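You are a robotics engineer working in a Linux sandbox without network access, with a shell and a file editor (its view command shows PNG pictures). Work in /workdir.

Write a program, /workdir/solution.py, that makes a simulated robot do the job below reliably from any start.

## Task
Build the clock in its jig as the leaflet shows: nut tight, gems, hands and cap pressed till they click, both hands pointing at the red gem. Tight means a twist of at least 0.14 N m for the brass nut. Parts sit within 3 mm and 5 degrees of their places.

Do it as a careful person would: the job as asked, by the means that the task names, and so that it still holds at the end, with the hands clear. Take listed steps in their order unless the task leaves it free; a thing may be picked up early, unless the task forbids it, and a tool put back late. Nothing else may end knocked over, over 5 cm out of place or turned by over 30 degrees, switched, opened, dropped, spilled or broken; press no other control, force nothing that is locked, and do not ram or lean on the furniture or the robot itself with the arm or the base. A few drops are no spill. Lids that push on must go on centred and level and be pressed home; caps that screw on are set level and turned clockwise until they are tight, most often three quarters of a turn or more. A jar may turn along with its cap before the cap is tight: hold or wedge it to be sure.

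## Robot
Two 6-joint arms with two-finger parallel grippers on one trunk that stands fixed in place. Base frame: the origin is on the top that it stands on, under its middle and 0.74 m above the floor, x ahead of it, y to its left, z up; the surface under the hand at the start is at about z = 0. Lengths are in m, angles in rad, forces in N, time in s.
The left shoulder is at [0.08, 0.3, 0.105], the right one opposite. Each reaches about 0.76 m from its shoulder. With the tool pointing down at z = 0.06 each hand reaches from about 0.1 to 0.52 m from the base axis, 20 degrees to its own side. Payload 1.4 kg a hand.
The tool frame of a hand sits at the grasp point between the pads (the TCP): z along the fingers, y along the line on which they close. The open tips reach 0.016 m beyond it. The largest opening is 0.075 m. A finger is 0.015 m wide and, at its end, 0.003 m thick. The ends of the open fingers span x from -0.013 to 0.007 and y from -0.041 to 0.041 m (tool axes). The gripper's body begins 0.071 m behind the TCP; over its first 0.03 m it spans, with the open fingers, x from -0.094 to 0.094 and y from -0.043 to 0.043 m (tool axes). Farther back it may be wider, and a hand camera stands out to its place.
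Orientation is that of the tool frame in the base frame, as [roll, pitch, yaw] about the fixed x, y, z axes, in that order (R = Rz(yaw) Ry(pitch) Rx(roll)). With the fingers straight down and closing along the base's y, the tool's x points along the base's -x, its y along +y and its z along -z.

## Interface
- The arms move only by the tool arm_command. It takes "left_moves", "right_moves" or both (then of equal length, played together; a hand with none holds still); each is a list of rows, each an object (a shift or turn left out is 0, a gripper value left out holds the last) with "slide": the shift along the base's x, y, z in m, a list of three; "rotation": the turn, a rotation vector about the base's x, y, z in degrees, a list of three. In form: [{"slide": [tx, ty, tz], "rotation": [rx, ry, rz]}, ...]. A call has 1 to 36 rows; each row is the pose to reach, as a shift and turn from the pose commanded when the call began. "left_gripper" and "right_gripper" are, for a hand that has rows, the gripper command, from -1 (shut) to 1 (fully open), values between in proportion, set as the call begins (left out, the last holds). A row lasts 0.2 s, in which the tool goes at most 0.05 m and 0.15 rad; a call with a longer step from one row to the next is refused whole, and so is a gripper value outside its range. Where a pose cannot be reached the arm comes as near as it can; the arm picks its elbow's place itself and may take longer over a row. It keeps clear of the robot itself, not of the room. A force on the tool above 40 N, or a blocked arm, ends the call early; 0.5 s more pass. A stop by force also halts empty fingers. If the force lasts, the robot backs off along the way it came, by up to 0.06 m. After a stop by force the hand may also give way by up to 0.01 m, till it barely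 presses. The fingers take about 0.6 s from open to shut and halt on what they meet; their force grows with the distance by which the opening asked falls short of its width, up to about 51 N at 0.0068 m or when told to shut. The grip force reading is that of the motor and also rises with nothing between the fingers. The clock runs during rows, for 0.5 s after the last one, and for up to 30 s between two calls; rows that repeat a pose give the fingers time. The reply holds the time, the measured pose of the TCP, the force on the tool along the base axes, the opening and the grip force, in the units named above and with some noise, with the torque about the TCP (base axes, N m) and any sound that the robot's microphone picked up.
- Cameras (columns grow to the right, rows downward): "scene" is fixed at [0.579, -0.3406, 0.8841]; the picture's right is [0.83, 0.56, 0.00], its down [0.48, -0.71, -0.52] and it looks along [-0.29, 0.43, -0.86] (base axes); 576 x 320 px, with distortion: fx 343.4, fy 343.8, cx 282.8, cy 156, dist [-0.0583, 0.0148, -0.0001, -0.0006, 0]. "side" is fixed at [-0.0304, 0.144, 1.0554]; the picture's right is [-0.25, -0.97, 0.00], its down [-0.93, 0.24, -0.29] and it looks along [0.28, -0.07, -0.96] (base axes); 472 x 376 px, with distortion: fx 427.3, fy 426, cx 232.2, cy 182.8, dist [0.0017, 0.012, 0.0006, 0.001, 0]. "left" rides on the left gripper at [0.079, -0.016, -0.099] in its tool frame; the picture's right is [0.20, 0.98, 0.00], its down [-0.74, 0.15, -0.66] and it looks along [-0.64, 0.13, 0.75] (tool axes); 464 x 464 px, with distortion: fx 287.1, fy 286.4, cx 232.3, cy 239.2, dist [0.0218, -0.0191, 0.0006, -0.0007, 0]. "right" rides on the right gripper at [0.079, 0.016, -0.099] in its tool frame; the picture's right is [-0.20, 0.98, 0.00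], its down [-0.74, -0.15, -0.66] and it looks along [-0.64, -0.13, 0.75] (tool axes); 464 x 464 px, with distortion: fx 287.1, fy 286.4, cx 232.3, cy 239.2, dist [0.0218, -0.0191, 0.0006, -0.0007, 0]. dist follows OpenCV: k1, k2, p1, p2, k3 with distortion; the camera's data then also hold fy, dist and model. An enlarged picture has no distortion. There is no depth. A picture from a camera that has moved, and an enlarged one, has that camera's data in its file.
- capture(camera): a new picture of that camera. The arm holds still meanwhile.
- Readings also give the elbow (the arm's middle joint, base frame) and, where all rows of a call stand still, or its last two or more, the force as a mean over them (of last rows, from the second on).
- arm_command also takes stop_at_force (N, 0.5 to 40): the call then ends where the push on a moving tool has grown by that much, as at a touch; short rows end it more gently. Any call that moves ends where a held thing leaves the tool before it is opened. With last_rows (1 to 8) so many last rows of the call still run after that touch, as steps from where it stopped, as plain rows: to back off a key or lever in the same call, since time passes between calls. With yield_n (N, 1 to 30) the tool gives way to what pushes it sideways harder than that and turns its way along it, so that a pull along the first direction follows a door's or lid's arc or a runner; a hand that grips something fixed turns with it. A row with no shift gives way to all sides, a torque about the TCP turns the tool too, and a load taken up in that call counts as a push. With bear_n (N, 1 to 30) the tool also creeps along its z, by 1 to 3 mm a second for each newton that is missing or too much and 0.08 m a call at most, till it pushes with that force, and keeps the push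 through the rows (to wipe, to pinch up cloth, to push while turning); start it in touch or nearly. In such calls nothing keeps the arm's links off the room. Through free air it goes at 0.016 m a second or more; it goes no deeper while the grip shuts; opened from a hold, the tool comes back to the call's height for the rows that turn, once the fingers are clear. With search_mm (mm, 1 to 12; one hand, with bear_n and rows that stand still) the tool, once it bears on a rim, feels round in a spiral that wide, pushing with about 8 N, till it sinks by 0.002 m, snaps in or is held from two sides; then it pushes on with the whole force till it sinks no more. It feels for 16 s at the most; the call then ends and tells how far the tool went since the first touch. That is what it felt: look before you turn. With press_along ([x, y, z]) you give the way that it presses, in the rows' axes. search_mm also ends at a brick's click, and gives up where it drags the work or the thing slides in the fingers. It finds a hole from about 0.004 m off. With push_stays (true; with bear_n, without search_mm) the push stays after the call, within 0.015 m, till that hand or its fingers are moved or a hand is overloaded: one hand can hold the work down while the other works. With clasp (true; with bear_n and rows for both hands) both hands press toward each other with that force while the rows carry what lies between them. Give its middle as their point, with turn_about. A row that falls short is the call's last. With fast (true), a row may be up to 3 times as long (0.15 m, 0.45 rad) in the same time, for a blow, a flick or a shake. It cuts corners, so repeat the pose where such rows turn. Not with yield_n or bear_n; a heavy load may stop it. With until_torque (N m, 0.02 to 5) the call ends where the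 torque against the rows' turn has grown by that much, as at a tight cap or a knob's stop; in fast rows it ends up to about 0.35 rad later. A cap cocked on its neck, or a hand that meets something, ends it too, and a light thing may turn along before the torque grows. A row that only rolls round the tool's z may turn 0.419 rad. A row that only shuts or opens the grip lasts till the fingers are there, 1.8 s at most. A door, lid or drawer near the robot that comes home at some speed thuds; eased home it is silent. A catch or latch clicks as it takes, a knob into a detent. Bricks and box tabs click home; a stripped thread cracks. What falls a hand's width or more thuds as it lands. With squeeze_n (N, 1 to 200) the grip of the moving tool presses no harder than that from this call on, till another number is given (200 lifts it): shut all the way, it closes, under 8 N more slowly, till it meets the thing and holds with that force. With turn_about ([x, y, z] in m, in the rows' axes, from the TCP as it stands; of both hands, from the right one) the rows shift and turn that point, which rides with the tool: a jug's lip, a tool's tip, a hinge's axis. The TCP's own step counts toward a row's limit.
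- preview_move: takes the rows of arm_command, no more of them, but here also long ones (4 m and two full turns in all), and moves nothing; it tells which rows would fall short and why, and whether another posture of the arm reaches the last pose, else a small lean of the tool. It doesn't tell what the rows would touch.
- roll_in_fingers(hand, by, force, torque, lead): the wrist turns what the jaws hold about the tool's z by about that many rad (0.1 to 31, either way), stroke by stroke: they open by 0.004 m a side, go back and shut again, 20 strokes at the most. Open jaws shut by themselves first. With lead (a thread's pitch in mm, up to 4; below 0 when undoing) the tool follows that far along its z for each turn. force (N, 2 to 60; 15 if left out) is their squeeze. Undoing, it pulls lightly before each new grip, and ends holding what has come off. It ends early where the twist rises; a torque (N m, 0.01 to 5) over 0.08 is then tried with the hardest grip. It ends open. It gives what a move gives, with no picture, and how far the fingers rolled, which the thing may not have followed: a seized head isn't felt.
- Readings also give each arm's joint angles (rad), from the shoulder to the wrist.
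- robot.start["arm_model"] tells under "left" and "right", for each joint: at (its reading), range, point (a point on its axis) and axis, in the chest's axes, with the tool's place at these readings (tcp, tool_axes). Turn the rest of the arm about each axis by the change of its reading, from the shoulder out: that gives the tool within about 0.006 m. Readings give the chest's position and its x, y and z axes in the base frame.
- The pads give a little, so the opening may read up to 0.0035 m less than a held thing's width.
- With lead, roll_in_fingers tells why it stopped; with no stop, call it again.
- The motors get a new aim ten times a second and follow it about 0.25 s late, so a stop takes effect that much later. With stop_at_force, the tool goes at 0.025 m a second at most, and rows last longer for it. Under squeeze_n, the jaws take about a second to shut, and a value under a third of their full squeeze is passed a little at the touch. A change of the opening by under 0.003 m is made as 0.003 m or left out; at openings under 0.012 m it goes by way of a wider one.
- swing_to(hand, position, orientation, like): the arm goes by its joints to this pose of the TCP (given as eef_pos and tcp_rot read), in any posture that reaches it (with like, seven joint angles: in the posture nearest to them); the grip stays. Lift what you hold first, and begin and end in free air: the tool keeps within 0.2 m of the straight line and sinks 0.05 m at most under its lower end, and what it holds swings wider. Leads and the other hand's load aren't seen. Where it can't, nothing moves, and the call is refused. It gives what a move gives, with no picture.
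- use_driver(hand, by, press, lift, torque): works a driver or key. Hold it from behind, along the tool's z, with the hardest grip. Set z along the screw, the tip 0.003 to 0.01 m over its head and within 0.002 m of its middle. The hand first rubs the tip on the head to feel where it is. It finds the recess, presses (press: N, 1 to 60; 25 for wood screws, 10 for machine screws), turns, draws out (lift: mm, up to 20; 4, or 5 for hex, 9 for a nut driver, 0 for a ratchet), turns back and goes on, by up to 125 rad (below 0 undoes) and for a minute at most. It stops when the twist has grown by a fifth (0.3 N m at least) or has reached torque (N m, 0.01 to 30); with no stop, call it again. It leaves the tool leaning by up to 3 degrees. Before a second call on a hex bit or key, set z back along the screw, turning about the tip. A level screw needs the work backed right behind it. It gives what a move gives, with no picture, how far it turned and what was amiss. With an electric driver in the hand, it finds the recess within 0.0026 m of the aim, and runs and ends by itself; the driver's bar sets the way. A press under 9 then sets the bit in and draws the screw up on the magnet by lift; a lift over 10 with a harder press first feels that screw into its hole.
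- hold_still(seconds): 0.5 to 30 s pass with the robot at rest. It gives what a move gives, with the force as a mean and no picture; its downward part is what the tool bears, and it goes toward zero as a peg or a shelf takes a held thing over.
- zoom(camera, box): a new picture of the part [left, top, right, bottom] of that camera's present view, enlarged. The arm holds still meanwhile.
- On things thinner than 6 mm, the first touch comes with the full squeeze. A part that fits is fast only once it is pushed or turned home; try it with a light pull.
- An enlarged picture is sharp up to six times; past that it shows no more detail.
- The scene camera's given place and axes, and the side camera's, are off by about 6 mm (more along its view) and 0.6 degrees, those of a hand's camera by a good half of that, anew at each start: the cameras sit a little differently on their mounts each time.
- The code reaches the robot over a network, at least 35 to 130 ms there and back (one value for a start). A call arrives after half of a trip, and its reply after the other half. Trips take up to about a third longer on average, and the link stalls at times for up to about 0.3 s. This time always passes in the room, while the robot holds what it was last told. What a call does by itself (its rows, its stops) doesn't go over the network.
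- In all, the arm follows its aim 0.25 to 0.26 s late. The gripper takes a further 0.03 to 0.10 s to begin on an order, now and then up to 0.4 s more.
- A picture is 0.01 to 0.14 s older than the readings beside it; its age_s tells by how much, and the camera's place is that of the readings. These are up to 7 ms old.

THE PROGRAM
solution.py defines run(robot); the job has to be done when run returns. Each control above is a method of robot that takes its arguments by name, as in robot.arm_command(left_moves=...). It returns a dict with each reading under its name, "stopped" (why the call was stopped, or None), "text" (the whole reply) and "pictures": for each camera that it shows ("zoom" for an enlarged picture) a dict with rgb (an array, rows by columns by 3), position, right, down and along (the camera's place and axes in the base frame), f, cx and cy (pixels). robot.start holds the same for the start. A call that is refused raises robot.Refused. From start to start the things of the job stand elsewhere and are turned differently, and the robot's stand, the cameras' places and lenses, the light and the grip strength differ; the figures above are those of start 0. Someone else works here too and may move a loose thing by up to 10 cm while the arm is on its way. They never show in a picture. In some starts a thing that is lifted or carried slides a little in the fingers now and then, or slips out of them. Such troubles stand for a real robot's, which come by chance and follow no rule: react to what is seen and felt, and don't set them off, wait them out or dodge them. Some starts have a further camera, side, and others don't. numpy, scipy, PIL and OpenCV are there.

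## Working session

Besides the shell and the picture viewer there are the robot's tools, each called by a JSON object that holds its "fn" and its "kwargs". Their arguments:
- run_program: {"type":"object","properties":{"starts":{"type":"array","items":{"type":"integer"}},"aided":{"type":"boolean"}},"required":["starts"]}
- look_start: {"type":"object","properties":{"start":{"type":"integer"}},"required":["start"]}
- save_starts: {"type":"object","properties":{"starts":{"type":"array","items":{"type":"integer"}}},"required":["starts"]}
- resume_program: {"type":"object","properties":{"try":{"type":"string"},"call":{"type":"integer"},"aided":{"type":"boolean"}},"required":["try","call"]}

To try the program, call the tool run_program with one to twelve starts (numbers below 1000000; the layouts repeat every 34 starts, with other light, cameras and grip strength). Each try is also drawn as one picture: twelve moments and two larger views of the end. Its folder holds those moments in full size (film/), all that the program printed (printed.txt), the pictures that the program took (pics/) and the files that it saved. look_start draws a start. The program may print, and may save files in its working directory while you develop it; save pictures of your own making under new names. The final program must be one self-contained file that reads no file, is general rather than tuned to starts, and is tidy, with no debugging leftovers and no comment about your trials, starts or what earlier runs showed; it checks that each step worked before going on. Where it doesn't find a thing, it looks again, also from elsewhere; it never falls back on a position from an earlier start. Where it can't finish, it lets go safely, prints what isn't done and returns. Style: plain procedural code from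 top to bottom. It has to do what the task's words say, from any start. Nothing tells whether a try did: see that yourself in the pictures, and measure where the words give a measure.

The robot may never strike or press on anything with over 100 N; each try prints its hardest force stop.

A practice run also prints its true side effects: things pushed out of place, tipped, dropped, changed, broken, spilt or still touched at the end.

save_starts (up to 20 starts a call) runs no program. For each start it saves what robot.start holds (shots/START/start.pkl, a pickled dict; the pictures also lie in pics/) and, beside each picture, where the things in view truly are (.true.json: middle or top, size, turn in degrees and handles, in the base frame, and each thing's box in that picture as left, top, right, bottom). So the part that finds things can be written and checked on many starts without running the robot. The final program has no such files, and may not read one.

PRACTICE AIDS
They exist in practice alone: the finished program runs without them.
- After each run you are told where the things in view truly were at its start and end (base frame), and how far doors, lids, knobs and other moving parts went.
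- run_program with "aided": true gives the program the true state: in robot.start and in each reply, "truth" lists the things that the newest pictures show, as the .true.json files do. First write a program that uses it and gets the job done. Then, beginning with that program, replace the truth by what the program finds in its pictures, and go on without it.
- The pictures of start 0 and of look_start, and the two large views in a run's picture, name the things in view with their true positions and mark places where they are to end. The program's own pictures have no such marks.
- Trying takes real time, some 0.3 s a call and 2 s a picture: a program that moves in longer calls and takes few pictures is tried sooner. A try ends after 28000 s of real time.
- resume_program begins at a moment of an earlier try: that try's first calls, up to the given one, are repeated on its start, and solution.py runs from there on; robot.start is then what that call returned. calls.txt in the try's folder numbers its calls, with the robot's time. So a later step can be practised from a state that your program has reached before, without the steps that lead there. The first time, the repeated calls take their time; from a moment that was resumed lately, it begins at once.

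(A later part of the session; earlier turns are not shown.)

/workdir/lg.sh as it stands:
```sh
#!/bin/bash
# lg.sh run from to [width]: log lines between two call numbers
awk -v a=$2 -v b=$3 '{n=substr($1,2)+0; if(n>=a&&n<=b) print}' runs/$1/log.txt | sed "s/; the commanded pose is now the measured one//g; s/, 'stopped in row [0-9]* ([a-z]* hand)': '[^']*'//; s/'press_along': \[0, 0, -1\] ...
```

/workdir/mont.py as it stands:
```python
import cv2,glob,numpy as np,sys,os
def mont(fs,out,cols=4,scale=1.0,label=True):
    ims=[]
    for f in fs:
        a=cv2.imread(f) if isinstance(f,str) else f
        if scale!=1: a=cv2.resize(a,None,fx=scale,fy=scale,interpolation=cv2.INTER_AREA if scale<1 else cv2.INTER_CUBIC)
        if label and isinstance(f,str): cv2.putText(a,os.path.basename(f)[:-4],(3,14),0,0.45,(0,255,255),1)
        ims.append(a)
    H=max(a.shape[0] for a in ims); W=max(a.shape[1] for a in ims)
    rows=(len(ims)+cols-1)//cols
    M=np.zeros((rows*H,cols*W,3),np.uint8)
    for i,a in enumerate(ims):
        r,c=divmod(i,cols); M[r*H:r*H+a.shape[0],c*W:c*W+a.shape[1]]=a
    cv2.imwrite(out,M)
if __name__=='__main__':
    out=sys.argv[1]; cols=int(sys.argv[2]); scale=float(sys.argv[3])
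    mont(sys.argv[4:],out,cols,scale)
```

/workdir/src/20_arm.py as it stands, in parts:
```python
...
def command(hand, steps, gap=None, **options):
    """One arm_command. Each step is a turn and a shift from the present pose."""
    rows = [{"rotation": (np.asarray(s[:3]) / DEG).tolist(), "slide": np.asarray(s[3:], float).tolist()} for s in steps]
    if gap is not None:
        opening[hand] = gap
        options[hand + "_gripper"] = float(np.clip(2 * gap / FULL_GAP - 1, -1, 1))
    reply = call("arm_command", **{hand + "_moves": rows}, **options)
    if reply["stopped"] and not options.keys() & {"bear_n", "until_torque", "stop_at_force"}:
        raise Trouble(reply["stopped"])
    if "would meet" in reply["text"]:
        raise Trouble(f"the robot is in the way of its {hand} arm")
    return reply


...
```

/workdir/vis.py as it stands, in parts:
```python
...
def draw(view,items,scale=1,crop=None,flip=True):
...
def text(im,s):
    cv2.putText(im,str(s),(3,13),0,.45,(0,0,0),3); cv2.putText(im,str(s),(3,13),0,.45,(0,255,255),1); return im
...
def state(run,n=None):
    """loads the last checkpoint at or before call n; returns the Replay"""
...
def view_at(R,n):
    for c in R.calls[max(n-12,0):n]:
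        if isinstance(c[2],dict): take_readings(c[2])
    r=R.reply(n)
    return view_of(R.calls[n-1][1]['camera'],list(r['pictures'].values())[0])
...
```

{"fn": "run_program", "kwargs": {"starts": [0,1,2,3,6,9,14,19,20,25]}}

```text
start 0: the program ran to its end; ended at 1211 s after 582 calls; force stops 0; side effects: clock gem is still touched; gem block is still touched; picture: runs/029_start0/film.png
truly, at the start (base frame, m): clock movement middle [0.172, 0.071, 0.027], turned -88.0 degrees; rubber washer middle [0.422, -0.035, 0.02], turned -90.0 degrees; clock dial middle [0.325, 0.429, 0.032], turned -76.0 degrees; steel washer middle [0.422, -0.085, 0.019], turned -90.0 degrees; brass nut middle [0.422, -0.135, 0.022], turned -90.0 degrees; hour hand middle [0.482, -0.048, 0.022], turned 180.0 degrees; minute hand middle [0.482, -0.158, 0.022], turned -180.0 degrees; centre cap middle [0.407, -0.207, 0.014], turned -137.0 degrees; green gem middle [0.292, -0.085, 0.017], turned -90.0 degrees; pink gem middle [0.332, -0.125, 0.017], turned -90.0 degrees; blue gem middle [0.171, -0.041, 0.008], turned 39.0 degrees; green gem middle [0.365, -0.231, 0.008], turned 16.0 degrees; pink gem middle [0.319, -0.276, 0.008], turned -114.0 degrees; blue gem middle [0.332, -0.085, 0.017], turned -90.0 degrees; green gem middle [0.252, -0.125, 0.017], turned -90.0 degrees; pink gem middle [0.292, -0.045, 0.017], turned -90.0 degrees
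truly, at the end (base frame, m): clock movement middle [0.33, 0.13, 0.047], turned -89.0 degrees; rubber washer middle [0.337, 0.13, 0.038], turned 159.0 degrees; clock dial middle [0.336, 0.13, 0.042], turned -89.0 degrees; steel washer middle [0.337, 0.13, 0.045], turned 151.0 degrees; brass nut middle [0.336, 0.13, 0.05], turned -21.0 degrees; hour hand middle [0.488, -0.051, 0.022], turned 179.0 degrees; minute hand middle [0.487, -0.161, 0.022], turned 179.0 degrees; centre cap middle [0.412, -0.209, 0.014], turned -137.0 degrees; green gem middle [0.374, 0.196, 0.049], turned 47.0 degrees; pink gem middle [0.271, 0.091, 0.049], turned -46.0 degrees; blue gem middle [0.336, 0.206, 0.049], turned 10.0 degrees; green gem middle [0.403, 0.092, 0.049], turned 58.0 degrees; pink gem middle [0.154, 0.019, 0.013], turned 173.0 degrees; blue gem middle [0.337, 0.054, 0.049], turned -83.0 degrees; green gem middle [0.299, 0.063, 0.049], turned 36.0 degrees; pink gem middle [0.131, 0.222, 0.008], turned -91.0 degrees
nut: stopped in row 4 (right hand): the held thing left the tool; the commanded pose is now the measured one
pink gem: the pink gem is not home
pink gem: the pink gem does not find its way in
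pink gem: something is in the way of the right hand
pink gem: the pink gem cannot reach its seat as it is held
pink gem: something is in the way of the right hand
pink gem: the pink gem cannot reach its seat as it is held
pink gem: something is in the way of the right hand
Stopped, because the pink gem could not be set in.
right hand: something is in the way of the right hand
Not done: pink gem, pink gem, hour hand, minute hand, cap

start 1: the program ran to its end; ended at 1086 s after 508 calls; force stops 0; side effects: none; picture: runs/029_start1/film.png
truly, at the start (base frame, m): clock movement middle [0.167, 0.146, 0.027], turned -105.0 degrees; rubber washer middle [0.424, -0.021, 0.02], turned -88.0 degrees; clock dial middle [0.296, 0.395, 0.032], turned -88.0 degrees; steel washer middle [0.426, -0.071, 0.019], turned -88.0 degrees; brass nut middle [0.428, -0.121, 0.022], turned -88.0 degrees; hour hand middle [0.485, -0.031, 0.022], turned -178.0 degrees; minute hand middle [0.488, -0.141, 0.022], turned -178.0 degrees; centre cap middle [0.381, -0.209, 0.006], turned -121.0 degrees; green gem middle [0.292, -0.085, 0.017], turned -90.0 degrees; pink gem middle [0.292, -0.165, 0.017], turned -40.0 degrees; blue gem middle [0.107, -0.036, 0.008], turned -141.0 degrees; green gem middle [0.105, -0.135, 0.008], turned 110.0 degrees; pink gem middle [0.201, -0.2, 0.008], turned -142.0 degrees; blue gem middle [0.332, -0.085, 0.017], turned -90.0 degrees; green gem middle [0.069, -0.082, 0.009], turned -137.0 degrees; pink gem middle [0.25, 0.004, 0.009], turned 159.0 degrees
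truly, at the end (base frame, m): clock movement middle [0.332, 0.13, 0.047], turned -90.0 degrees; rubber washer middle [0.338, 0.131, 0.038], turned -77.0 degrees; clock dial middle [0.337, 0.13, 0.042], turned -90.0 degrees; steel washer middle [0.338, 0.129, 0.045], turned 163.0 degrees; brass nut middle [0.338, 0.13, 0.05], turned -52.0 degrees; hour hand middle [0.485, -0.031, 0.022], turned -178.0 degrees; minute hand middle [0.489, -0.141, 0.022], turned -178.0 degrees; centre cap middle [0.381, -0.209, 0.006], turned -121.0 degrees; green gem middle [0.292, -0.085, 0.017], turned -90.0 degrees; pink gem middle [0.292, -0.165, 0.017], turned -41.0 degrees; blue gem middle [0.139, 0.022, -0.009], turned 118.0 degrees; green gem middle [0.105, -0.135, 0.008], turned 110.0 degrees; pink gem middle [0.201, -0.2, 0.008], turned -142.0 degrees; blue gem middle [0.261, 0.13, 0.049], turned -87.0 degrees; green gem middle [0.069, -0.082, 0.009], turned -137.0 degrees; pink gem middle [0.25, 0.004, 0.009], turned 159.0 degrees
blue gem: the blue gem does not find its way in
blue gem: stopped in row 6 (left hand): the held thing left the tool; the commanded pose is now the measured one
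blue gem: the blue gem could not be gripped
blue gem: the blue gem lies where it cannot be gripped
blue gem: the blue gem lies where it cannot be gripped
blue gem: the blue gem lies where it cannot be gripped
Stopped, because the blue gem could not be set in.
Not done: blue gem, green gem, green gem, green gem, green gem, pink gem, pink gem, pink gem, pink gem, hour hand, minute hand, cap

start 2: the program ran to its end; ended at 795 s after 419 calls; force stops 0; side effects: none; picture: runs/029_start2/film.png
truly, at the start (base frame, m): clock movement middle [0.193, 0.373, 0.027], turned 105.0 degrees; rubber washer middle [0.422, 0.065, 0.02], turned -90.0 degrees; clock dial middle [0.37, 0.524, 0.032], turned -97.0 degrees; steel washer middle [0.422, 0.015, 0.019], turned -90.0 degrees; brass nut middle [0.422, -0.035, 0.022], turned -90.0 degrees; hour hand middle [0.482, 0.052, 0.022], turned 180.0 degrees; minute hand middle [0.482, -0.058, 0.022], turned -180.0 degrees; centre cap middle [0.463, -0.159, 0.006], turned 12.0 degrees; green gem middle [0.292, 0.015, 0.017], turned -90.0 degrees; pink gem middle [0.375, -0.012, 0.008], turned 10.0 degrees; blue gem middle [0.035, 0.125, 0.008], turned 145.0 degrees; green gem middle [0.393, -0.185, 0.008], turned 167.0 degrees; pink gem middle [0.108, -0.022, 0.009], turned 142.0 degrees; blue gem middle [0.446, 0.126, 0.009], turned 24.0 degrees; green gem middle [0.165, 0.034, 0.009], turned -16.0 degrees; pink gem middle [0.292, 0.055, 0.017], turned -90.0 degrees
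truly, at the end (base frame, m): clock movement middle [0.331, 0.23, 0.047], turned -91.0 degrees; rubber washer middle [0.337, 0.23, 0.038], turned -154.0 degrees; clock dial middle [0.337, 0.229, 0.042], turned -89.0 degrees; steel washer middle [0.337, 0.229, 0.045], turned 135.0 degrees; brass nut middle [0.337, 0.23, 0.05], turned -59.0 degrees; hour hand middle [0.484, 0.052, 0.022], turned 179.0 degrees; minute hand middle [0.483, -0.058, 0.022], turned 180.0 degrees; centre cap middle [0.463, -0.159, 0.006], turned 12.0 degrees; green gem middle [0.3, 0.163, 0.049], turned -78.0 degrees; pink gem middle [0.375, -0.012, 0.008], turned 10.0 degrees; blue gem middle [0.261, 0.228, 0.049], turned 171.0 degrees; green gem middle [0.393, -0.185, 0.008], turned 167.0 degrees; pink gem middle [0.108, -0.022, 0.009], turned 142.0 degrees; blue gem middle [0.338, 0.153, 0.049], turned -43.0 degrees; green gem middle [0.374, 0.295, 0.049], turned 45.0 degrees; pink gem middle [0.294, 0.057, 0.017], turned -89.0 degrees
green gem: the green gem lies where it cannot be gripped
green gem: the green gem lies where it cannot be gripped
green gem: the green gem lies where it cannot be gripped
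green gem: the green gem lies where it cannot be gripped
green gem: the green gem lies where it cannot be gripped
Stopped, because the green gem could not be set in.
Not done: green gem, pink gem, pink gem, pink gem, pink gem, hour hand, minute hand, cap

start 3: the program ran to its end; ended at 2746 s after 1180 calls; force stops 0; side effects: none; picture: runs/029_start3/film.png
truly, at the start (base frame, m): clock movement middle [0.485, 0.277, 0.027], turned 20.0 degrees; rubber washer middle [0.429, 0.036, 0.02], turned -92.0 degrees; clock dial middle [0.383, 0.532, 0.032], turned -97.0 degrees; steel washer middle [0.427, -0.014, 0.019], turned -92.0 degrees; brass nut middle [0.425, -0.064, 0.022], turned -92.0 degrees; hour hand middle [0.489, 0.021, 0.022], turned 178.0 degrees; minute hand middle [0.484, -0.089, 0.022], turned 178.0 degrees; centre cap middle [0.404, -0.176, 0.006], turned -19.0 degrees; green gem middle [0.292, 0.015, 0.017], turned -90.0 degrees; pink gem middle [0.365, -0.06, 0.008], turned -90.0 degrees; blue gem middle [0.137, 0.131, 0.008], turned -143.0 degrees; green gem middle [0.272, -0.152, 0.009], turned 118.0 degrees; pink gem middle [0.12, -0.01, 0.009], turned 163.0 degrees; blue gem middle [0.469, 0.099, 0.009], turned 16.0 degrees; green gem middle [0.24, -0.094, 0.009], turned 36.0 degrees; pink gem middle [0.204, 0.203, 0.009], turned -54.0 degrees
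truly, at the end (base frame, m): clock movement middle [0.332, 0.23, 0.047], turned -90.0 degrees; rubber washer middle [0.338, 0.23, 0.038], turned -71.0 degrees; clock dial middle [0.338, 0.229, 0.042], turned -88.0 degrees; steel washer middle [0.338, 0.23, 0.045], turned 92.0 degrees; brass nut middle [0.338, 0.23, 0.05], turned -89.0 degrees; hour hand middle [0.355, 0.23, 0.058], turned -89.0 degrees; minute hand middle [0.365, 0.231, 0.066], turned -87.0 degrees; centre cap middle [0.404, -0.176, 0.006], turned -19.0 degrees; green gem middle [0.271, 0.265, 0.049], turned -41.0 degrees; pink gem middle [0.378, 0.165, 0.049], turned 144.0 degrees; blue gem middle [0.262, 0.227, 0.049], turned 14.0 degrees; green gem middle [0.405, 0.193, 0.049], turned -37.0 degrees; pink gem middle [0.402, 0.269, 0.049], turned -140.0 degrees; blue gem middle [0.336, 0.305, 0.049], turned -63.0 degrees; green gem middle [0.302, 0.162, 0.049], turned 98.0 degrees; pink gem middle [0.298, 0.294, 0.049], turned -19.0 degrees
blue gem: the robot is in the way of its left arm
blue gem: the robot is in the way of its left arm
cap: no cap was found
cap: no cap was found
cap: no cap was found
cap: no cap was found
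cap: no cap was found
Stopped, because the cap could not be set in.
Not done: cap

start 6: the program ran to its end; ended at 1821 s after 891 calls; force stops 0; side effects: none; picture: runs/029_start6/film.png
truly, at the start (base frame, m): clock movement middle [0.153, 0.512, 0.027], turned 107.0 degrees; rubber washer middle [0.422, 0.165, 0.02], turned -90.0 degrees; clock dial middle [0.365, 0.631, 0.032], turned -100.0 degrees; steel washer middle [0.422, 0.115, 0.019], turned -90.0 degrees; brass nut middle [0.422, 0.065, 0.022], turned -90.0 degrees; hour hand middle [0.482, 0.152, 0.022], turned 180.0 degrees; minute hand middle [0.482, 0.042, 0.022], turned -180.0 degrees; centre cap middle [0.375, -0.014, 0.006], turned 21.0 degrees; green gem middle [0.297, 0.121, 0.017], turned -93.0 degrees; pink gem middle [0.335, 0.079, 0.017], turned -93.0 degrees; blue gem middle [0.204, 0.145, 0.008], turned -58.0 degrees; green gem middle [0.287, -0.028, 0.008], turned -83.0 degrees; pink gem middle [0.204, -0.01, 0.008], turned -77.0 degrees; blue gem middle [0.337, 0.119, 0.017], turned -93.0 degrees; green gem middle [0.164, 0.197, 0.009], turned -102.0 degrees; pink gem middle [0.3, 0.161, 0.017], turned -93.0 degrees
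truly, at the end (base frame, m): clock movement middle [0.331, 0.329, 0.047], turned -90.0 degrees; rubber washer middle [0.337, 0.329, 0.038], turned -68.0 degrees; clock dial middle [0.337, 0.329, 0.042], turned -90.0 degrees; steel washer middle [0.337, 0.329, 0.045], turned -24.0 degrees; brass nut middle [0.337, 0.329, 0.05], turned 44.0 degrees; hour hand middle [0.354, 0.331, 0.058], turned -83.0 degrees; minute hand middle [0.482, 0.042, 0.022], turned -180.0 degrees; green gem middle [0.299, 0.263, 0.049], turned -56.0 degrees; pink gem middle [0.375, 0.263, 0.049], turned -56.0 degrees; blue gem middle [0.336, 0.405, 0.049], turned 44.0 degrees; green gem middle [0.271, 0.367, 0.049], turned -61.0 degrees; pink gem middle [0.402, 0.367, 0.049], turned 3.0 degrees; blue gem middle [0.261, 0.329, 0.049], turned -42.0 degrees; green gem middle [0.403, 0.291, 0.049], turned -99.0 degrees; pink gem middle [0.299, 0.395, 0.049], turned -47.0 degrees; blue gem middle [0.337, 0.253, 0.049], turned -153.0 degrees
hour hand: the hour hand does not find its way in
hour hand: the hour hand is not home
hour hand: no hour hand was found
hour hand: no hour hand was found
hour hand: no hour hand was found
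Stopped, because the hour hand could not be set in.
Not done: hour hand, minute hand, cap

start 9: the program ran to its end; ended at 1199 s after 567 calls; force stops 0; side effects: none; picture: runs/029_start9/film.png
truly, at the start (base frame, m): clock movement middle [0.144, 0.133, 0.027], turned 125.0 degrees; rubber washer middle [0.407, -0.094, 0.02], turned -81.0 degrees; clock dial middle [0.302, 0.401, 0.032], turned -67.0 degrees; steel washer middle [0.415, -0.143, 0.019], turned -81.0 degrees; brass nut middle [0.423, -0.192, 0.022], turned -81.0 degrees; hour hand middle [0.469, -0.097, 0.022], turned -171.0 degrees; minute hand middle [0.485, -0.206, 0.022], turned -171.0 degrees; centre cap middle [0.398, -0.279, 0.006], turned 83.0 degrees; green gem middle [0.191, -0.089, 0.008], turned -38.0 degrees; pink gem middle [0.332, -0.125, 0.017], turned -90.0 degrees; blue gem middle [0.133, 0.006, 0.008], turned -49.0 degrees; green gem middle [0.152, -0.089, 0.009], turned 90.0 degrees; pink gem middle [0.215, -0.216, 0.009], turned -174.0 degrees; blue gem middle [0.332, -0.085, 0.017], turned -90.0 degrees; green gem middle [0.171, -0.164, 0.009], turned 78.0 degrees; pink gem middle [0.207, -0.001, 0.009], turned 90.0 degrees
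truly, at the end (base frame, m): clock movement middle [0.331, 0.13, 0.047], turned -90.0 degrees; clock dial middle [0.337, 0.131, 0.042], turned -91.0 degrees; steel washer middle [0.337, 0.129, 0.045], turned -125.0 degrees; brass nut middle [0.337, 0.13, 0.05], turned -67.0 degrees; hour hand middle [0.469, -0.097, 0.022], turned -171.0 degrees; minute hand middle [0.485, -0.205, 0.022], turned -171.0 degrees; green gem middle [0.298, 0.066, 0.049], turned 166.0 degrees; pink gem middle [0.332, -0.125, 0.017], turned -90.0 degrees; blue gem middle [0.339, 0.207, 0.049], turned -7.0 degrees; green gem middle [0.377, 0.195, 0.049], turned -47.0 degrees; pink gem middle [0.215, -0.216, 0.009], turned -174.0 degrees; blue gem middle [0.336, 0.055, 0.049], turned -79.0 degrees; green gem middle [0.13, -0.249, 0.008], turned 173.0 degrees; pink gem middle [0.207, -0.001, 0.009], turned 90.0 degrees; blue gem middle [0.261, 0.132, 0.049], turned 21.0 degrees; green gem middle [0.272, 0.17, 0.049], turned -24.0 degrees
blue gem: the blue gem does not find its way in
blue gem: the blue gem does not find its way in
blue gem: the blue gem does not find its way in
blue gem: the blue gem does not find its way in
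green gem: the green gem lies where it cannot be gripped
green gem: the green gem lies where it cannot be gripped
green gem: the green gem lies where it cannot be gripped
green gem: the green gem lies where it cannot be gripped
green gem: the green gem lies where it cannot be gripped
Stopped, because the green gem could not be set in.
Not done: green gem, pink gem, pink gem, pink gem, pink gem, hour hand, minute hand, cap

start 14: the program ran to its end; ended at 792 s after 363 calls; force stops 0; side effects: clock gem is still touched; gem block is still touched; picture: runs/029_start14/film.png
truly, at the start (base frame, m): clock movement middle [0.135, 0.194, 0.027], turned -179.0 degrees; rubber washer middle [0.41, -0.051, 0.02], turned -88.0 degrees; clock dial middle [0.384, 0.398, 0.032], turned -121.0 degrees; steel washer middle [0.412, -0.101, 0.019], turned -88.0 degrees; brass nut middle [0.414, -0.151, 0.022], turned -88.0 degrees; hour hand middle [0.471, -0.062, 0.022], turned -178.0 degrees; minute hand middle [0.475, -0.171, 0.022], turned -178.0 degrees; centre cap middle [0.382, -0.187, 0.006], turned 75.0 degrees; green gem middle [0.292, -0.085, 0.017], turned -90.0 degrees; pink gem middle [0.332, -0.125, 0.017], turned -90.0 degrees; blue gem middle [0.098, 0.053, 0.008], turned 115.0 degrees; green gem middle [0.202, -0.137, 0.008], turned -21.0 degrees; pink gem middle [0.212, -0.187, 0.009], turned -162.0 degrees; blue gem middle [0.38, -0.066, 0.009], turned 88.0 degrees; green gem middle [0.11, -0.017, 0.009], turned 35.0 degrees; pink gem middle [0.199, 0.007, 0.009], turned 94.0 degrees
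truly, at the end (base frame, m): clock movement middle [0.33, 0.13, 0.047], turned -91.0 degrees; rubber washer middle [0.336, 0.131, 0.038], turned -88.0 degrees; clock dial middle [0.336, 0.131, 0.042], turned -92.0 degrees; steel washer middle [0.336, 0.13, 0.045], turned -163.0 degrees; brass nut middle [0.336, 0.13, 0.05], turned -69.0 degrees; hour hand middle [0.472, -0.062, 0.022], turned -178.0 degrees; minute hand middle [0.476, -0.172, 0.022], turned -178.0 degrees; centre cap middle [0.382, -0.187, 0.006], turned 75.0 degrees; green gem middle [0.291, -0.085, 0.017], turned -90.0 degrees; blue gem middle [0.339, 0.207, 0.049], turned -173.0 degrees; green gem middle [0.202, -0.137, 0.008], turned -21.0 degrees; pink gem middle [0.212, -0.187, 0.009], turned -162.0 degrees; blue gem middle [0.158, 0.031, 0.012], turned 59.0 degrees; green gem middle [0.11, -0.017, 0.009], turned 35.0 degrees; pink gem middle [0.199, 0.007, 0.009], turned 94.0 degrees; blue gem middle [0.334, 0.055, 0.049], turned -58.0 degrees
blue gem: something is in the way of the right hand
blue gem: the gem cannot reach its seat as it is held
blue gem: something is in the way of the right hand
blue gem: the gem cannot reach its seat as it is held
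blue gem: something is in the way of the right hand
Stopped, because the blue gem could not be set in.
right hand: something is in the way of the right hand
Not done: blue gem, green gem, green gem, green gem, green gem, pink gem, pink gem, pink gem, pink gem, hour hand, minute hand, cap

start 19: the program ran to its end; ended at 2050 s after 717 calls; force stops 0; side effects: none; picture: runs/029_start19/film.png
truly, at the start (base frame, m): clock movement middle [0.146, 0.217, 0.027], turned 163.0 degrees; rubber washer middle [0.422, -0.135, 0.02], turned -90.0 degrees; clock dial middle [0.399, 0.236, 0.032], turned -94.0 degrees; steel washer middle [0.422, -0.185, 0.019], turned -90.0 degrees; brass nut middle [0.422, -0.235, 0.022], turned -90.0 degrees; hour hand middle [0.482, -0.148, 0.022], turned 180.0 degrees; minute hand middle [0.482, -0.258, 0.022], turned -180.0 degrees; centre cap middle [0.414, -0.351, 0.006], turned -165.0 degrees; green gem middle [0.38, -0.163, 0.008], turned 6.0 degrees; pink gem middle [0.362, -0.268, 0.008], turned -142.0 degrees; blue gem middle [0.174, -0.051, 0.008], turned -168.0 degrees; green gem middle [0.292, -0.265, 0.017], turned -90.0 degrees; pink gem middle [0.172, -0.125, 0.009], turned 20.0 degrees; blue gem middle [0.332, -0.185, 0.017], turned -90.0 degrees; green gem middle [0.252, -0.225, 0.017], turned -90.0 degrees; pink gem middle [0.306, -0.098, 0.009], turned 60.0 degrees
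truly, at the end (base frame, m): clock movement middle [0.332, 0.03, 0.047], turned -90.0 degrees; rubber washer middle [0.338, 0.031, 0.038], turned -66.0 degrees; clock dial middle [0.338, 0.03, 0.042], turned -90.0 degrees; brass nut middle [0.338, 0.03, 0.05], turned -79.0 degrees; hour hand middle [0.496, -0.147, 0.022], turned 171.0 degrees; minute hand middle [0.489, -0.257, 0.022], turned 175.0 degrees; centre cap middle [0.414, -0.351, 0.006], turned -165.0 degrees; green gem middle [0.368, -0.178, 0.009], turned -147.0 degrees; pink gem middle [0.362, -0.268, 0.008], turned -142.0 degrees; blue gem middle [0.174, -0.051, 0.008], turned -168.0 degrees; green gem middle [0.292, -0.265, 0.017], turned -90.0 degrees; pink gem middle [0.172, -0.125, 0.009], turned 20.0 degrees; blue gem middle [0.332, -0.185, 0.017], turned -90.0 degrees; green gem middle [0.252, -0.225, 0.017], turned -90.0 degrees; pink gem middle [0.306, -0.098, 0.009], turned 60.0 degrees; blue gem middle [0.333, -0.353, 0.009], turned 161.0 degrees
red gem: stopped in row 9 (right hand): the held thing left the tool; the commanded pose is now the measured one
red gem: no red gem was found
red gem: no red gem was found
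red gem: no red gem was found
red gem: no red gem was found
Stopped, because the red gem could not be set in.
Not done: red gem, blue gem, blue gem, blue gem, green gem, green gem, green gem, green gem, pink gem, pink gem, pink gem, pink gem, hour hand, minute hand, cap

start 20: the program ran to its end; ended at 1584 s after 905 calls; force stops 0; side effects: none; picture: runs/029_start20/film.png
truly, at the start (base frame, m): clock movement middle [0.237, 0.345, 0.027], turned -39.0 degrees; rubber washer middle [0.432, -0.036, 0.02], turned -91.0 degrees; clock dial middle [0.419, 0.325, 0.032], turned -86.0 degrees; steel washer middle [0.431, -0.086, 0.019], turned -91.0 degrees; brass nut middle [0.43, -0.136, 0.022], turned -91.0 degrees; hour hand middle [0.492, -0.05, 0.022], turned 179.0 degrees; minute hand middle [0.49, -0.16, 0.022], turned 179.0 degrees; centre cap middle [0.417, -0.263, 0.006], turned -9.0 degrees; green gem middle [0.204, -0.073, 0.017], turned -86.0 degrees; pink gem middle [0.247, -0.11, 0.017], turned -86.0 degrees; blue gem middle [0.162, -0.035, 0.017], turned -86.0 degrees; green gem middle [0.21, -0.153, 0.017], turned -86.0 degrees; pink gem middle [0.17, -0.155, 0.017], turned -86.0 degrees; blue gem middle [0.244, -0.07, 0.017], turned -86.0 degrees; green gem middle [0.167, -0.115, 0.017], turned -86.0 degrees; pink gem middle [0.343, -0.037, 0.008], turned -172.0 degrees
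truly, at the end (base frame, m): clock movement middle [0.332, 0.131, 0.047], turned -91.0 degrees; rubber washer middle [0.338, 0.131, 0.038], turned -82.0 degrees; clock dial middle [0.338, 0.131, 0.042], turned -91.0 degrees; steel washer middle [0.338, 0.131, 0.045], turned -16.0 degrees; brass nut middle [0.338, 0.131, 0.05], turned -79.0 degrees; hour hand middle [0.146, 0.036, 0.004], turned -154.0 degrees; minute hand middle [0.491, -0.16, 0.022], turned 178.0 degrees; centre cap middle [0.417, -0.263, 0.006], turned -9.0 degrees; green gem middle [0.272, 0.17, 0.049], turned -115.0 degrees; pink gem middle [0.375, 0.064, 0.049], turned -45.0 degrees; blue gem middle [0.339, 0.207, 0.049], turned -70.0 degrees; green gem middle [0.377, 0.196, 0.049], turned -152.0 degrees; pink gem middle [0.404, 0.168, 0.049], turned 140.0 degrees; blue gem middle [0.262, 0.132, 0.049], turned -134.0 degrees; green gem middle [0.403, 0.092, 0.049], turned -27.0 degrees; pink gem middle [0.271, 0.094, 0.049], turned 158.0 degrees
red gem: the red gem does not find its way in
red gem: the red gem does not find its way in
red gem: the red gem does not find its way in
blue gem: the blue gem does not find its way in
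blue gem: the blue gem does not find its way in
blue gem: the blue gem does not find its way in
pink gem: the pink gem does not find its way in
hour hand: the hour hand could not be gripped
hour hand: the hour hand could not be gripped
hour hand: the hour hand could not be gripped
hour hand: the hour hand could not be gripped
hour hand: the hour hand could not be gripped
Stopped, because the hour hand could not be set in.
Not done: hour hand, minute hand, cap

start 25: the program ran to its end; ended at 1827 s after 716 calls; force stops 0; side effects: none; picture: runs/029_start25/film.png
truly, at the start (base frame, m): clock movement middle [0.215, 0.437, 0.027], turned -13.0 degrees; rubber washer middle [0.412, 0.051, 0.02], turned -87.0 degrees; clock dial middle [0.385, 0.483, 0.032], turned -85.0 degrees; steel washer middle [0.414, 0.001, 0.019], turned -87.0 degrees; brass nut middle [0.417, -0.049, 0.022], turned -87.0 degrees; hour hand middle [0.472, 0.041, 0.022], turned -177.0 degrees; minute hand middle [0.478, -0.069, 0.022], turned -177.0 degrees; centre cap middle [0.395, -0.174, 0.006], turned 134.0 degrees; green gem middle [0.292, 0.015, 0.017], turned -90.0 degrees; pink gem middle [0.23, -0.141, 0.008], turned 114.0 degrees; blue gem middle [0.252, 0.055, 0.017], turned -90.0 degrees; green gem middle [0.384, -0.072, 0.008], turned 107.0 degrees; pink gem middle [0.243, -0.124, 0.008], turned 25.0 degrees; blue gem middle [0.332, 0.015, 0.017], turned -90.0 degrees; green gem middle [0.273, -0.128, 0.008], turned -6.0 degrees; pink gem middle [0.051, 0.133, 0.009], turned -78.0 degrees
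truly, at the end (base frame, m): clock movement middle [0.331, 0.23, 0.047], turned -92.0 degrees; rubber washer middle [0.337, 0.23, 0.038], turned 22.0 degrees; clock dial middle [0.337, 0.23, 0.042], turned -92.0 degrees; steel washer middle [0.338, 0.23, 0.045], turned -152.0 degrees; brass nut middle [0.337, 0.23, 0.05], turned -67.0 degrees; hour hand middle [0.474, 0.04, 0.022], turned -177.0 degrees; minute hand middle [0.479, -0.07, 0.022], turned -177.0 degrees; centre cap middle [0.395, -0.174, 0.006], turned 134.0 degrees; green gem middle [0.292, 0.015, 0.017], turned -90.0 degrees; pink gem middle [0.23, -0.141, 0.008], turned 114.0 degrees; blue gem middle [0.252, 0.055, 0.017], turned -90.0 degrees; green gem middle [0.384, -0.072, 0.008], turned 107.0 degrees; pink gem middle [0.243, -0.124, 0.008], turned 25.0 degrees; blue gem middle [0.332, 0.015, 0.017], turned -90.0 degrees; green gem middle [0.273, -0.128, 0.008], turned -6.0 degrees; pink gem middle [0.051, 0.133, 0.009], turned -78.0 degrees
red gem: no red gem was found
red gem: no red gem was found
red gem: no red gem was found
red gem: no red gem was found
red gem: no red gem was found
Stopped, because the red gem could not be set in.
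Not done: red gem, blue gem, blue gem, blue gem, green gem, green gem, green gem, green gem, pink gem, pink gem, pink gem, pink gem, hour hand, minute hand, cap
```

```bash
cd /workdir; pkill -f mon.txt; pkill -f "seq 1 400"; sed -n 60,72p /tmp/mon.txt; for s in 0 1 2 3 6 9 14 19 20 25; do echo "$s: $(grep CHECKPOINT runs/029_start$s/log.txt | sed 's/ CHECKPOINT /:/; s/\[//; s/\]//; s/ washer//; s/ gem//; s/ hand//' | awk '{printf "%s/%s ",$1,$2}') END $(tail -1 runs/029_start$s/log.txt | cut -d']' -f1)"; done | sed 's/s:/:/g'
```

```text
21:55:10
Mem:            3984        2032        1750          13         428        1952
%CPU   RSS CMD
21:55:40
Mem:            3984        2029        1742          13         440        1955
%CPU   RSS CMD
0: 42/148:survey 62/186:movement 86/221:rubber 120/292:dial 128/310:dial 148/345:steel 181/410:nut 243/922:nut 269/993:red 297/1138:blue 325/1213:blue 351/1297:blue 375/1370:green 401/1446:green 424/1531:green 452/1702:green 509/1935:pink 549/2120:pink  END [579 2169s
1: 42/156:survey 80/243:movement 113/286:rubber 145/344:dial 154/364:dial 176/405:steel 200/454:nut 268/1044:nut 295/1112:red 332/1273:blue 354/1330:blue  END [507 1765s
2: 41/146:survey 70/208:movement 89/240:rubber 117/290:dial 126/309:dial 150/344:steel 173/382:nut 240/774:nut 268/838:red 308/1067:blue 328/1113:blue 354/1185:blue 374/1233:green 397/1293:green 417/1340:green  END [418 1342s
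3: 41/147:survey 64/190:movement 84/219:rubber 122/288:dial 131/306:dial 159/347:steel 182/385:nut 247/794:nut 269/854:red 293/937:blue 317/1008:blue 341/1061:blue 361/1111:green 386/1166:green 410/1224:green 436/1312:green 459/1395:pink 479/1452:pink 498/1505:pink 538/1601:pink 634/1883:hour 682/1987:minute  END [1178 3034s
6: 41/153:survey 60/198:movement 91/235:rubber 125/299:dial 133/318:dial 156/360:steel 182/413:nut 248/806:nut 272/885:red 293/943:blue 315/997:blue 339/1071:blue 361/1120:green 387/1190:green 410/1250:green 448/1331:green 469/1388:pink 489/1446:pink 527/1601:pink 550/1657:pink  END [889 2648s
9: 42/141:survey 65/192:movement 90/228:rubber 119/278:dial 128/296:dial 157/341:steel 182/448:nut 250/972:nut 278/1053:red 411/1675:blue 434/1736:blue 457/1798:blue 487/1886:green 512/2018:green 534/2078:green  END [566 2145s
14: 42/150:survey 78/226:movement 100/256:rubber 132/318:dial 141/338:dial 162/375:steel 190/424:nut 255/893:nut 278/963:red 297/1018:blue 325/1166:blue  END [360 1241s
19: 41/159:survey 73/227:movement 108/278:rubber 137/326:dial 150/358:dial 172/394:steel 196/437:nut 260/936:nut  END [716 3116s
20: 42/177:survey 79/245:movement 100/274:rubber 126/324:dial 129/326:dial 149/361:steel 179/415:nut 243/903:nut 340/1614:red 363/1787:blue 383/1833:blue 481/2264:blue 502/2326:green 522/2378:green 542/2434:green 569/2496:green 590/2549:pink 630/2739:pink 651/2789:pink 673/2863:pink  END [903 3137s
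25: 41/161:survey 61/204:movement 97/246:rubber 127/304:dial 130/306:dial 154/344:steel 179/387:nut 247/870:nut  END [715 2552s
```

```bash
cd /workdir && ./lg.sh 029_start20 243 340 150 | sed "s/arm_command //; s/'stopped': 'stopped in row 4 //" | awk '{$1=$1};1' | head -110
```

```text
[243 903s] CHECKPOINT nut
[243 903s] plan red gem (348.2 -151.3 4.0 y-3.9 t0.2) left (346.6 -148.3 22.9 y119.0 t154.9) lean 25.0 direct True 1.23
[247 912s] inspect left red gem (348.1 -150.0 5.2 y-2.5 t3.5) q 0.68 s 0.76 moved [-0.3,1.5,1.2] sunk -1.12
[252 918s] gap 14.3 r[-0.3,0.0,-0.2] s[-0.1,-0.2,2.7]
[254 921s] in hand red gem q 0.6 s 0.25 r[0.3,0.1,0.2] s[-2.4,0.1,-2.5] [1.0,0.1,11.6]
[256 926s] host dial q 0.61 r[-0.1,-0.1,-1.9] s[1.3,1.1,0.0]
[257 927s] in hand red gem q 0.57 s 0.47 r[-0.4,-0.3,0.2] s[-0.4,0.1,0.5] [0.5,0.1,12.1]
[257 927s] off [-1.3,3.7,13.1] 0.45
[258 928s] settled [-0.6,1.0,11.0]
[259 929s] host dial q 0.61 r[-0.0,-0.0,-0.1] s[-0.2,-0.6,0.1]
[260 930s] in hand red gem q 0.56 s 0.46 r[-0.0,-0.0,0.0] s[-0.1,0.0,0.2] [0.4,0.1,12.2]
[260 930s] off [-0.0,1.7,10.4] 0.5
[262 934s] settled [-0.1,-0.2,5.4]
[263 953s] sunk to [-0.5,0.3,3.2] [-0.2,-1.1,6.4]
[264 970s] pressed to [-1.6,1.8,-3.9] [-5.3,2.5,28.1]
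[265 979s] relaxed to [0.1,0.1,4.3] [-2.5,1.5,-0.5]
[266 1089s] > {'bear_n': 28,,'search_mm': 6} {'the left tool went since the first touch': [-0.0011,0.0002,0.0]}
[266 1089s] pressed to [-0.3,1.1,3.2] [2.0,-1.5,7.3]
[267 1099s] relaxed to [-0.7,2.4,3.7] [0.5,0.1,-0.2]
[268 1113s] pressed to [-2.6,5.0,-5.2] [-4.7,1.2,28.8]
[269 1121s] relaxed to [-0.9,2.0,4.5] [-1.0,0.8,-0.3]
[270 1122s] host dial q 0.6 r[0.0,0.1,0.3] s[-1.1,1.0,0.0]
[271 1123s] in hand red gem q 0.58 s 0.38 r[0.3,0.7,0.0] s[0.4,0.0,-0.3] [0.8,0.2,11.9]
[271 1123s] no click at [-0.8,1.2,4.1]
[272 1126s] TROUBLE in set_in the red gem does not find its way in True
[272 1126s] TROUBLE red gem the red gem does not find its way in
[276 1133s] host dial q 0.6 r[0.0,-0.1,0.0] s[0.3,-0.4,-0.0]
[277 1134s] in hand red gem q 0.58 s 0.42 r[-0.0,-0.8,-0.1] s[-0.5,-0.1,0.3] [0.4,0.1,12.2]
[277 1134s] off [-0.3,-0.6,13.1] 0.69
[278 1135s] settled [0.4,-0.5,7.1]
[279 1148s] sunk to [0.2,-0.2,3.0] [-1.7,1.0,4.8]
[280 1162s] pressed to [-0.8,1.6,-4.1] [-6.1,1.8,28.8]
[281 1170s] relaxed to [0.7,-1.0,4.4] [-2.5,0.7,0.6]
[282 1282s] > {'bear_n': 28,,'search_mm': 6} {'the left tool went since the first touch': [-0.001,0.0004,0.0001]}
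[282 1282s] pressed to [0.6,0.7,3.0] [1.2,-2.4,9.2]
[283 1293s] relaxed to [0.5,1.9,3.7] [-0.5,-0.8,0.3]
[284 1307s] pressed to [-1.3,4.5,-5.0] [-5.6,1.9,29.4]
[285 1316s] relaxed to [0.4,2.2,3.8] [-1.7,-0.8,-0.7]
[286 1317s] host dial q 0.6 r[0.2,0.0,0.5] s[0.3,1.8,-0.2]
[287 1317s] in hand red gem q 0.6 s 0.43 r[0.0,0.7,0.1] s[0.4,0.0,-0.3] [0.8,0.1,11.9]
[287 1317s] no click at [-0.8,1.2,3.8]
[288 1320s] TROUBLE in set_in the red gem does not find its way in True
[288 1320s] TROUBLE red gem the red gem does not find its way in
[289 1322s] lay (138.9 33.2 19.5 y106.5 t160.0) (140.0 30.0 4.0 y-18.4 t0.1)
[292 1328s] in hand red gem q 0.58 s 0.34 r[0.3,-0.4,-0.3] s[-0.1,-0.0,0.0] [0.7,0.1,11.9]
[297 1335s] inspect left red gem (139.6 32.2 5.1 y3.2 t2.4) q 0.65 s 0.75 moved [0.8,0.3,0.2] sunk -1.01
[297 1335s] plan red gem (139.6 32.2 4.1 y3.2 t2.4) left (139.4 33.2 22.2 y102.1 t172.6) lean 5.0 direct True -0.17
[299 1338s] inspect left red gem (138.8 32.9 5.0 y-5.2 t0.2) q 0.69 s 0.8 moved [-0.8,0.5,1.0] sunk -0.99
[303 1343s] gap 14.7 r[-0.0,0.0,0.4] s[-0.0,-1.1,1.5]
[305 1345s] in hand red gem q 0.55 s 0.37 r[-1.3,-0.6,0.3] s[-0.2,0.2,-1.2] [0.0,0.1,12.2]
[308 1353s] host dial q 0.55 r[-0.2,0.1,0.1] s[-1.8,-1.4,0.2]
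[309 1353s] in hand red gem q 0.77 s 0.71 r[0.7,0.9,-0.3] s[0.2,-0.0,-0.2] [0.2,0.1,12.1]
[309 1353s] off [2.7,-1.4,14.1] 1.01
[314 1371s] settled [0.6,-0.5,7.9]
[315 1379s] sunk to [0.1,1.5,5.1] [-1.0,-0.3,5.4]
[316 1389s] pressed to [-0.0,4.1,0.3] [0.1,-0.4,28.0]
[317 1394s] relaxed to [0.4,1.3,5.2] [-1.9,0.9,-0.7]
[318 1469s] > {'bear_n': 28,,'search_mm': 6} {'the left tool went since the first touch': [-0.0013,0.0001,-0.0001]}
[318 1469s] pressed to [1.0,2.9,2.3] [3.1,-3.0,7.9]
[319 1476s] relaxed to [1.5,3.4,3.5] [-2.2,-0.6,-0.3]
[320 1491s] pressed to [1.2,4.8,-2.7] [1.5,-2.5,26.8]
[321 1499s] relaxed to [1.5,3.3,3.0] [-0.7,-0.5,2.7]
[322 1500s] host dial q 0.61 r[0.2,0.4,0.7] s[-0.7,1.9,0.3]
[323 1501s] in hand red gem q 0.79 s 0.71 r[0.5,0.4,-0.1] s[0.1,-0.1,-0.1] [0.3,0.1,12.0]
[323 1501s] no click at [-0.3,1.3,3.1]
[324 1505s] TROUBLE in set_in the red gem does not find its way in True
[324 1505s] TROUBLE red gem the red gem does not find its way in
[328 1511s] host dial q 0.53 r[-0.1,-0.3,-0.1] s[0.7,-2.6,-0.3]
[329 1511s] in hand red gem q 0.79 s 0.72 r[0.1,-0.3,-0.2] s[-0.1,0.0,0.1] [0.2,0.1,12.1]
[329 1511s] off [1.7,2.5,13.0] 0.13
[331 1515s] settled [0.1,0.2,5.8]
[332 1526s] sunk to [0.1,0.8,2.7] [-0.5,-0.3,4.6]
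[333 1537s] pressed to [-0.7,2.7,-2.4] [0.4,0.2,28.4]
[334 1546s] relaxed to [0.1,-0.2,2.3] [-3.1,1.5,1.3]
[335 1599s] > {'bear_n': 28,,'search_mm': 6} {(left hand): it sank and bears again,or is held from two side
[335 1599s] pressed to [1.5,0.8,1.9] [3.0,-1.8,9.0]
[336 1609s] > {'bear_n': 1,} {'heard': 'snap'}
[336 1609s] relaxed to [1.5,0.7,2.5] [-3.0,1.6,-0.7]
[339 1613s] host dial q 0.54 r[-0.0,0.2,0.1] s[1.2,1.5,0.4]
[340 1614s] lies red gem (-0.2 0.3 1.5 y1.2 t1.6) 0.65 0.79
[340 1614s] placed True
[340 1614s] CHECKPOINT red gem
[340 1614s] plan blue gem (163.9 -33.8 12.0 y-2.1 t0.1) left (164.1 -33.9 29.7 y139.0 t179.9) lean 0.0 direct True 0.04
```

```bash
cd /workdir && cat > k5.py <<'E'
from vis import *
run=sys.argv[1]; R=state(run,int(sys.argv[2])); ims=[]
for n in eval(sys.argv[3]):
    v=view_at(R,n); im=draw(v,[])
    ims.append(text(cv2.resize(im,(400,400),interpolation=cv2.INTER_AREA),f'{n} {v.camera[0]}'))
mont(ims,'v/a.png',4)
E
python3 k5.py 029_start20 243 "[259,260,270,271,287,322,323,340]"
```

```text
(no output)
```

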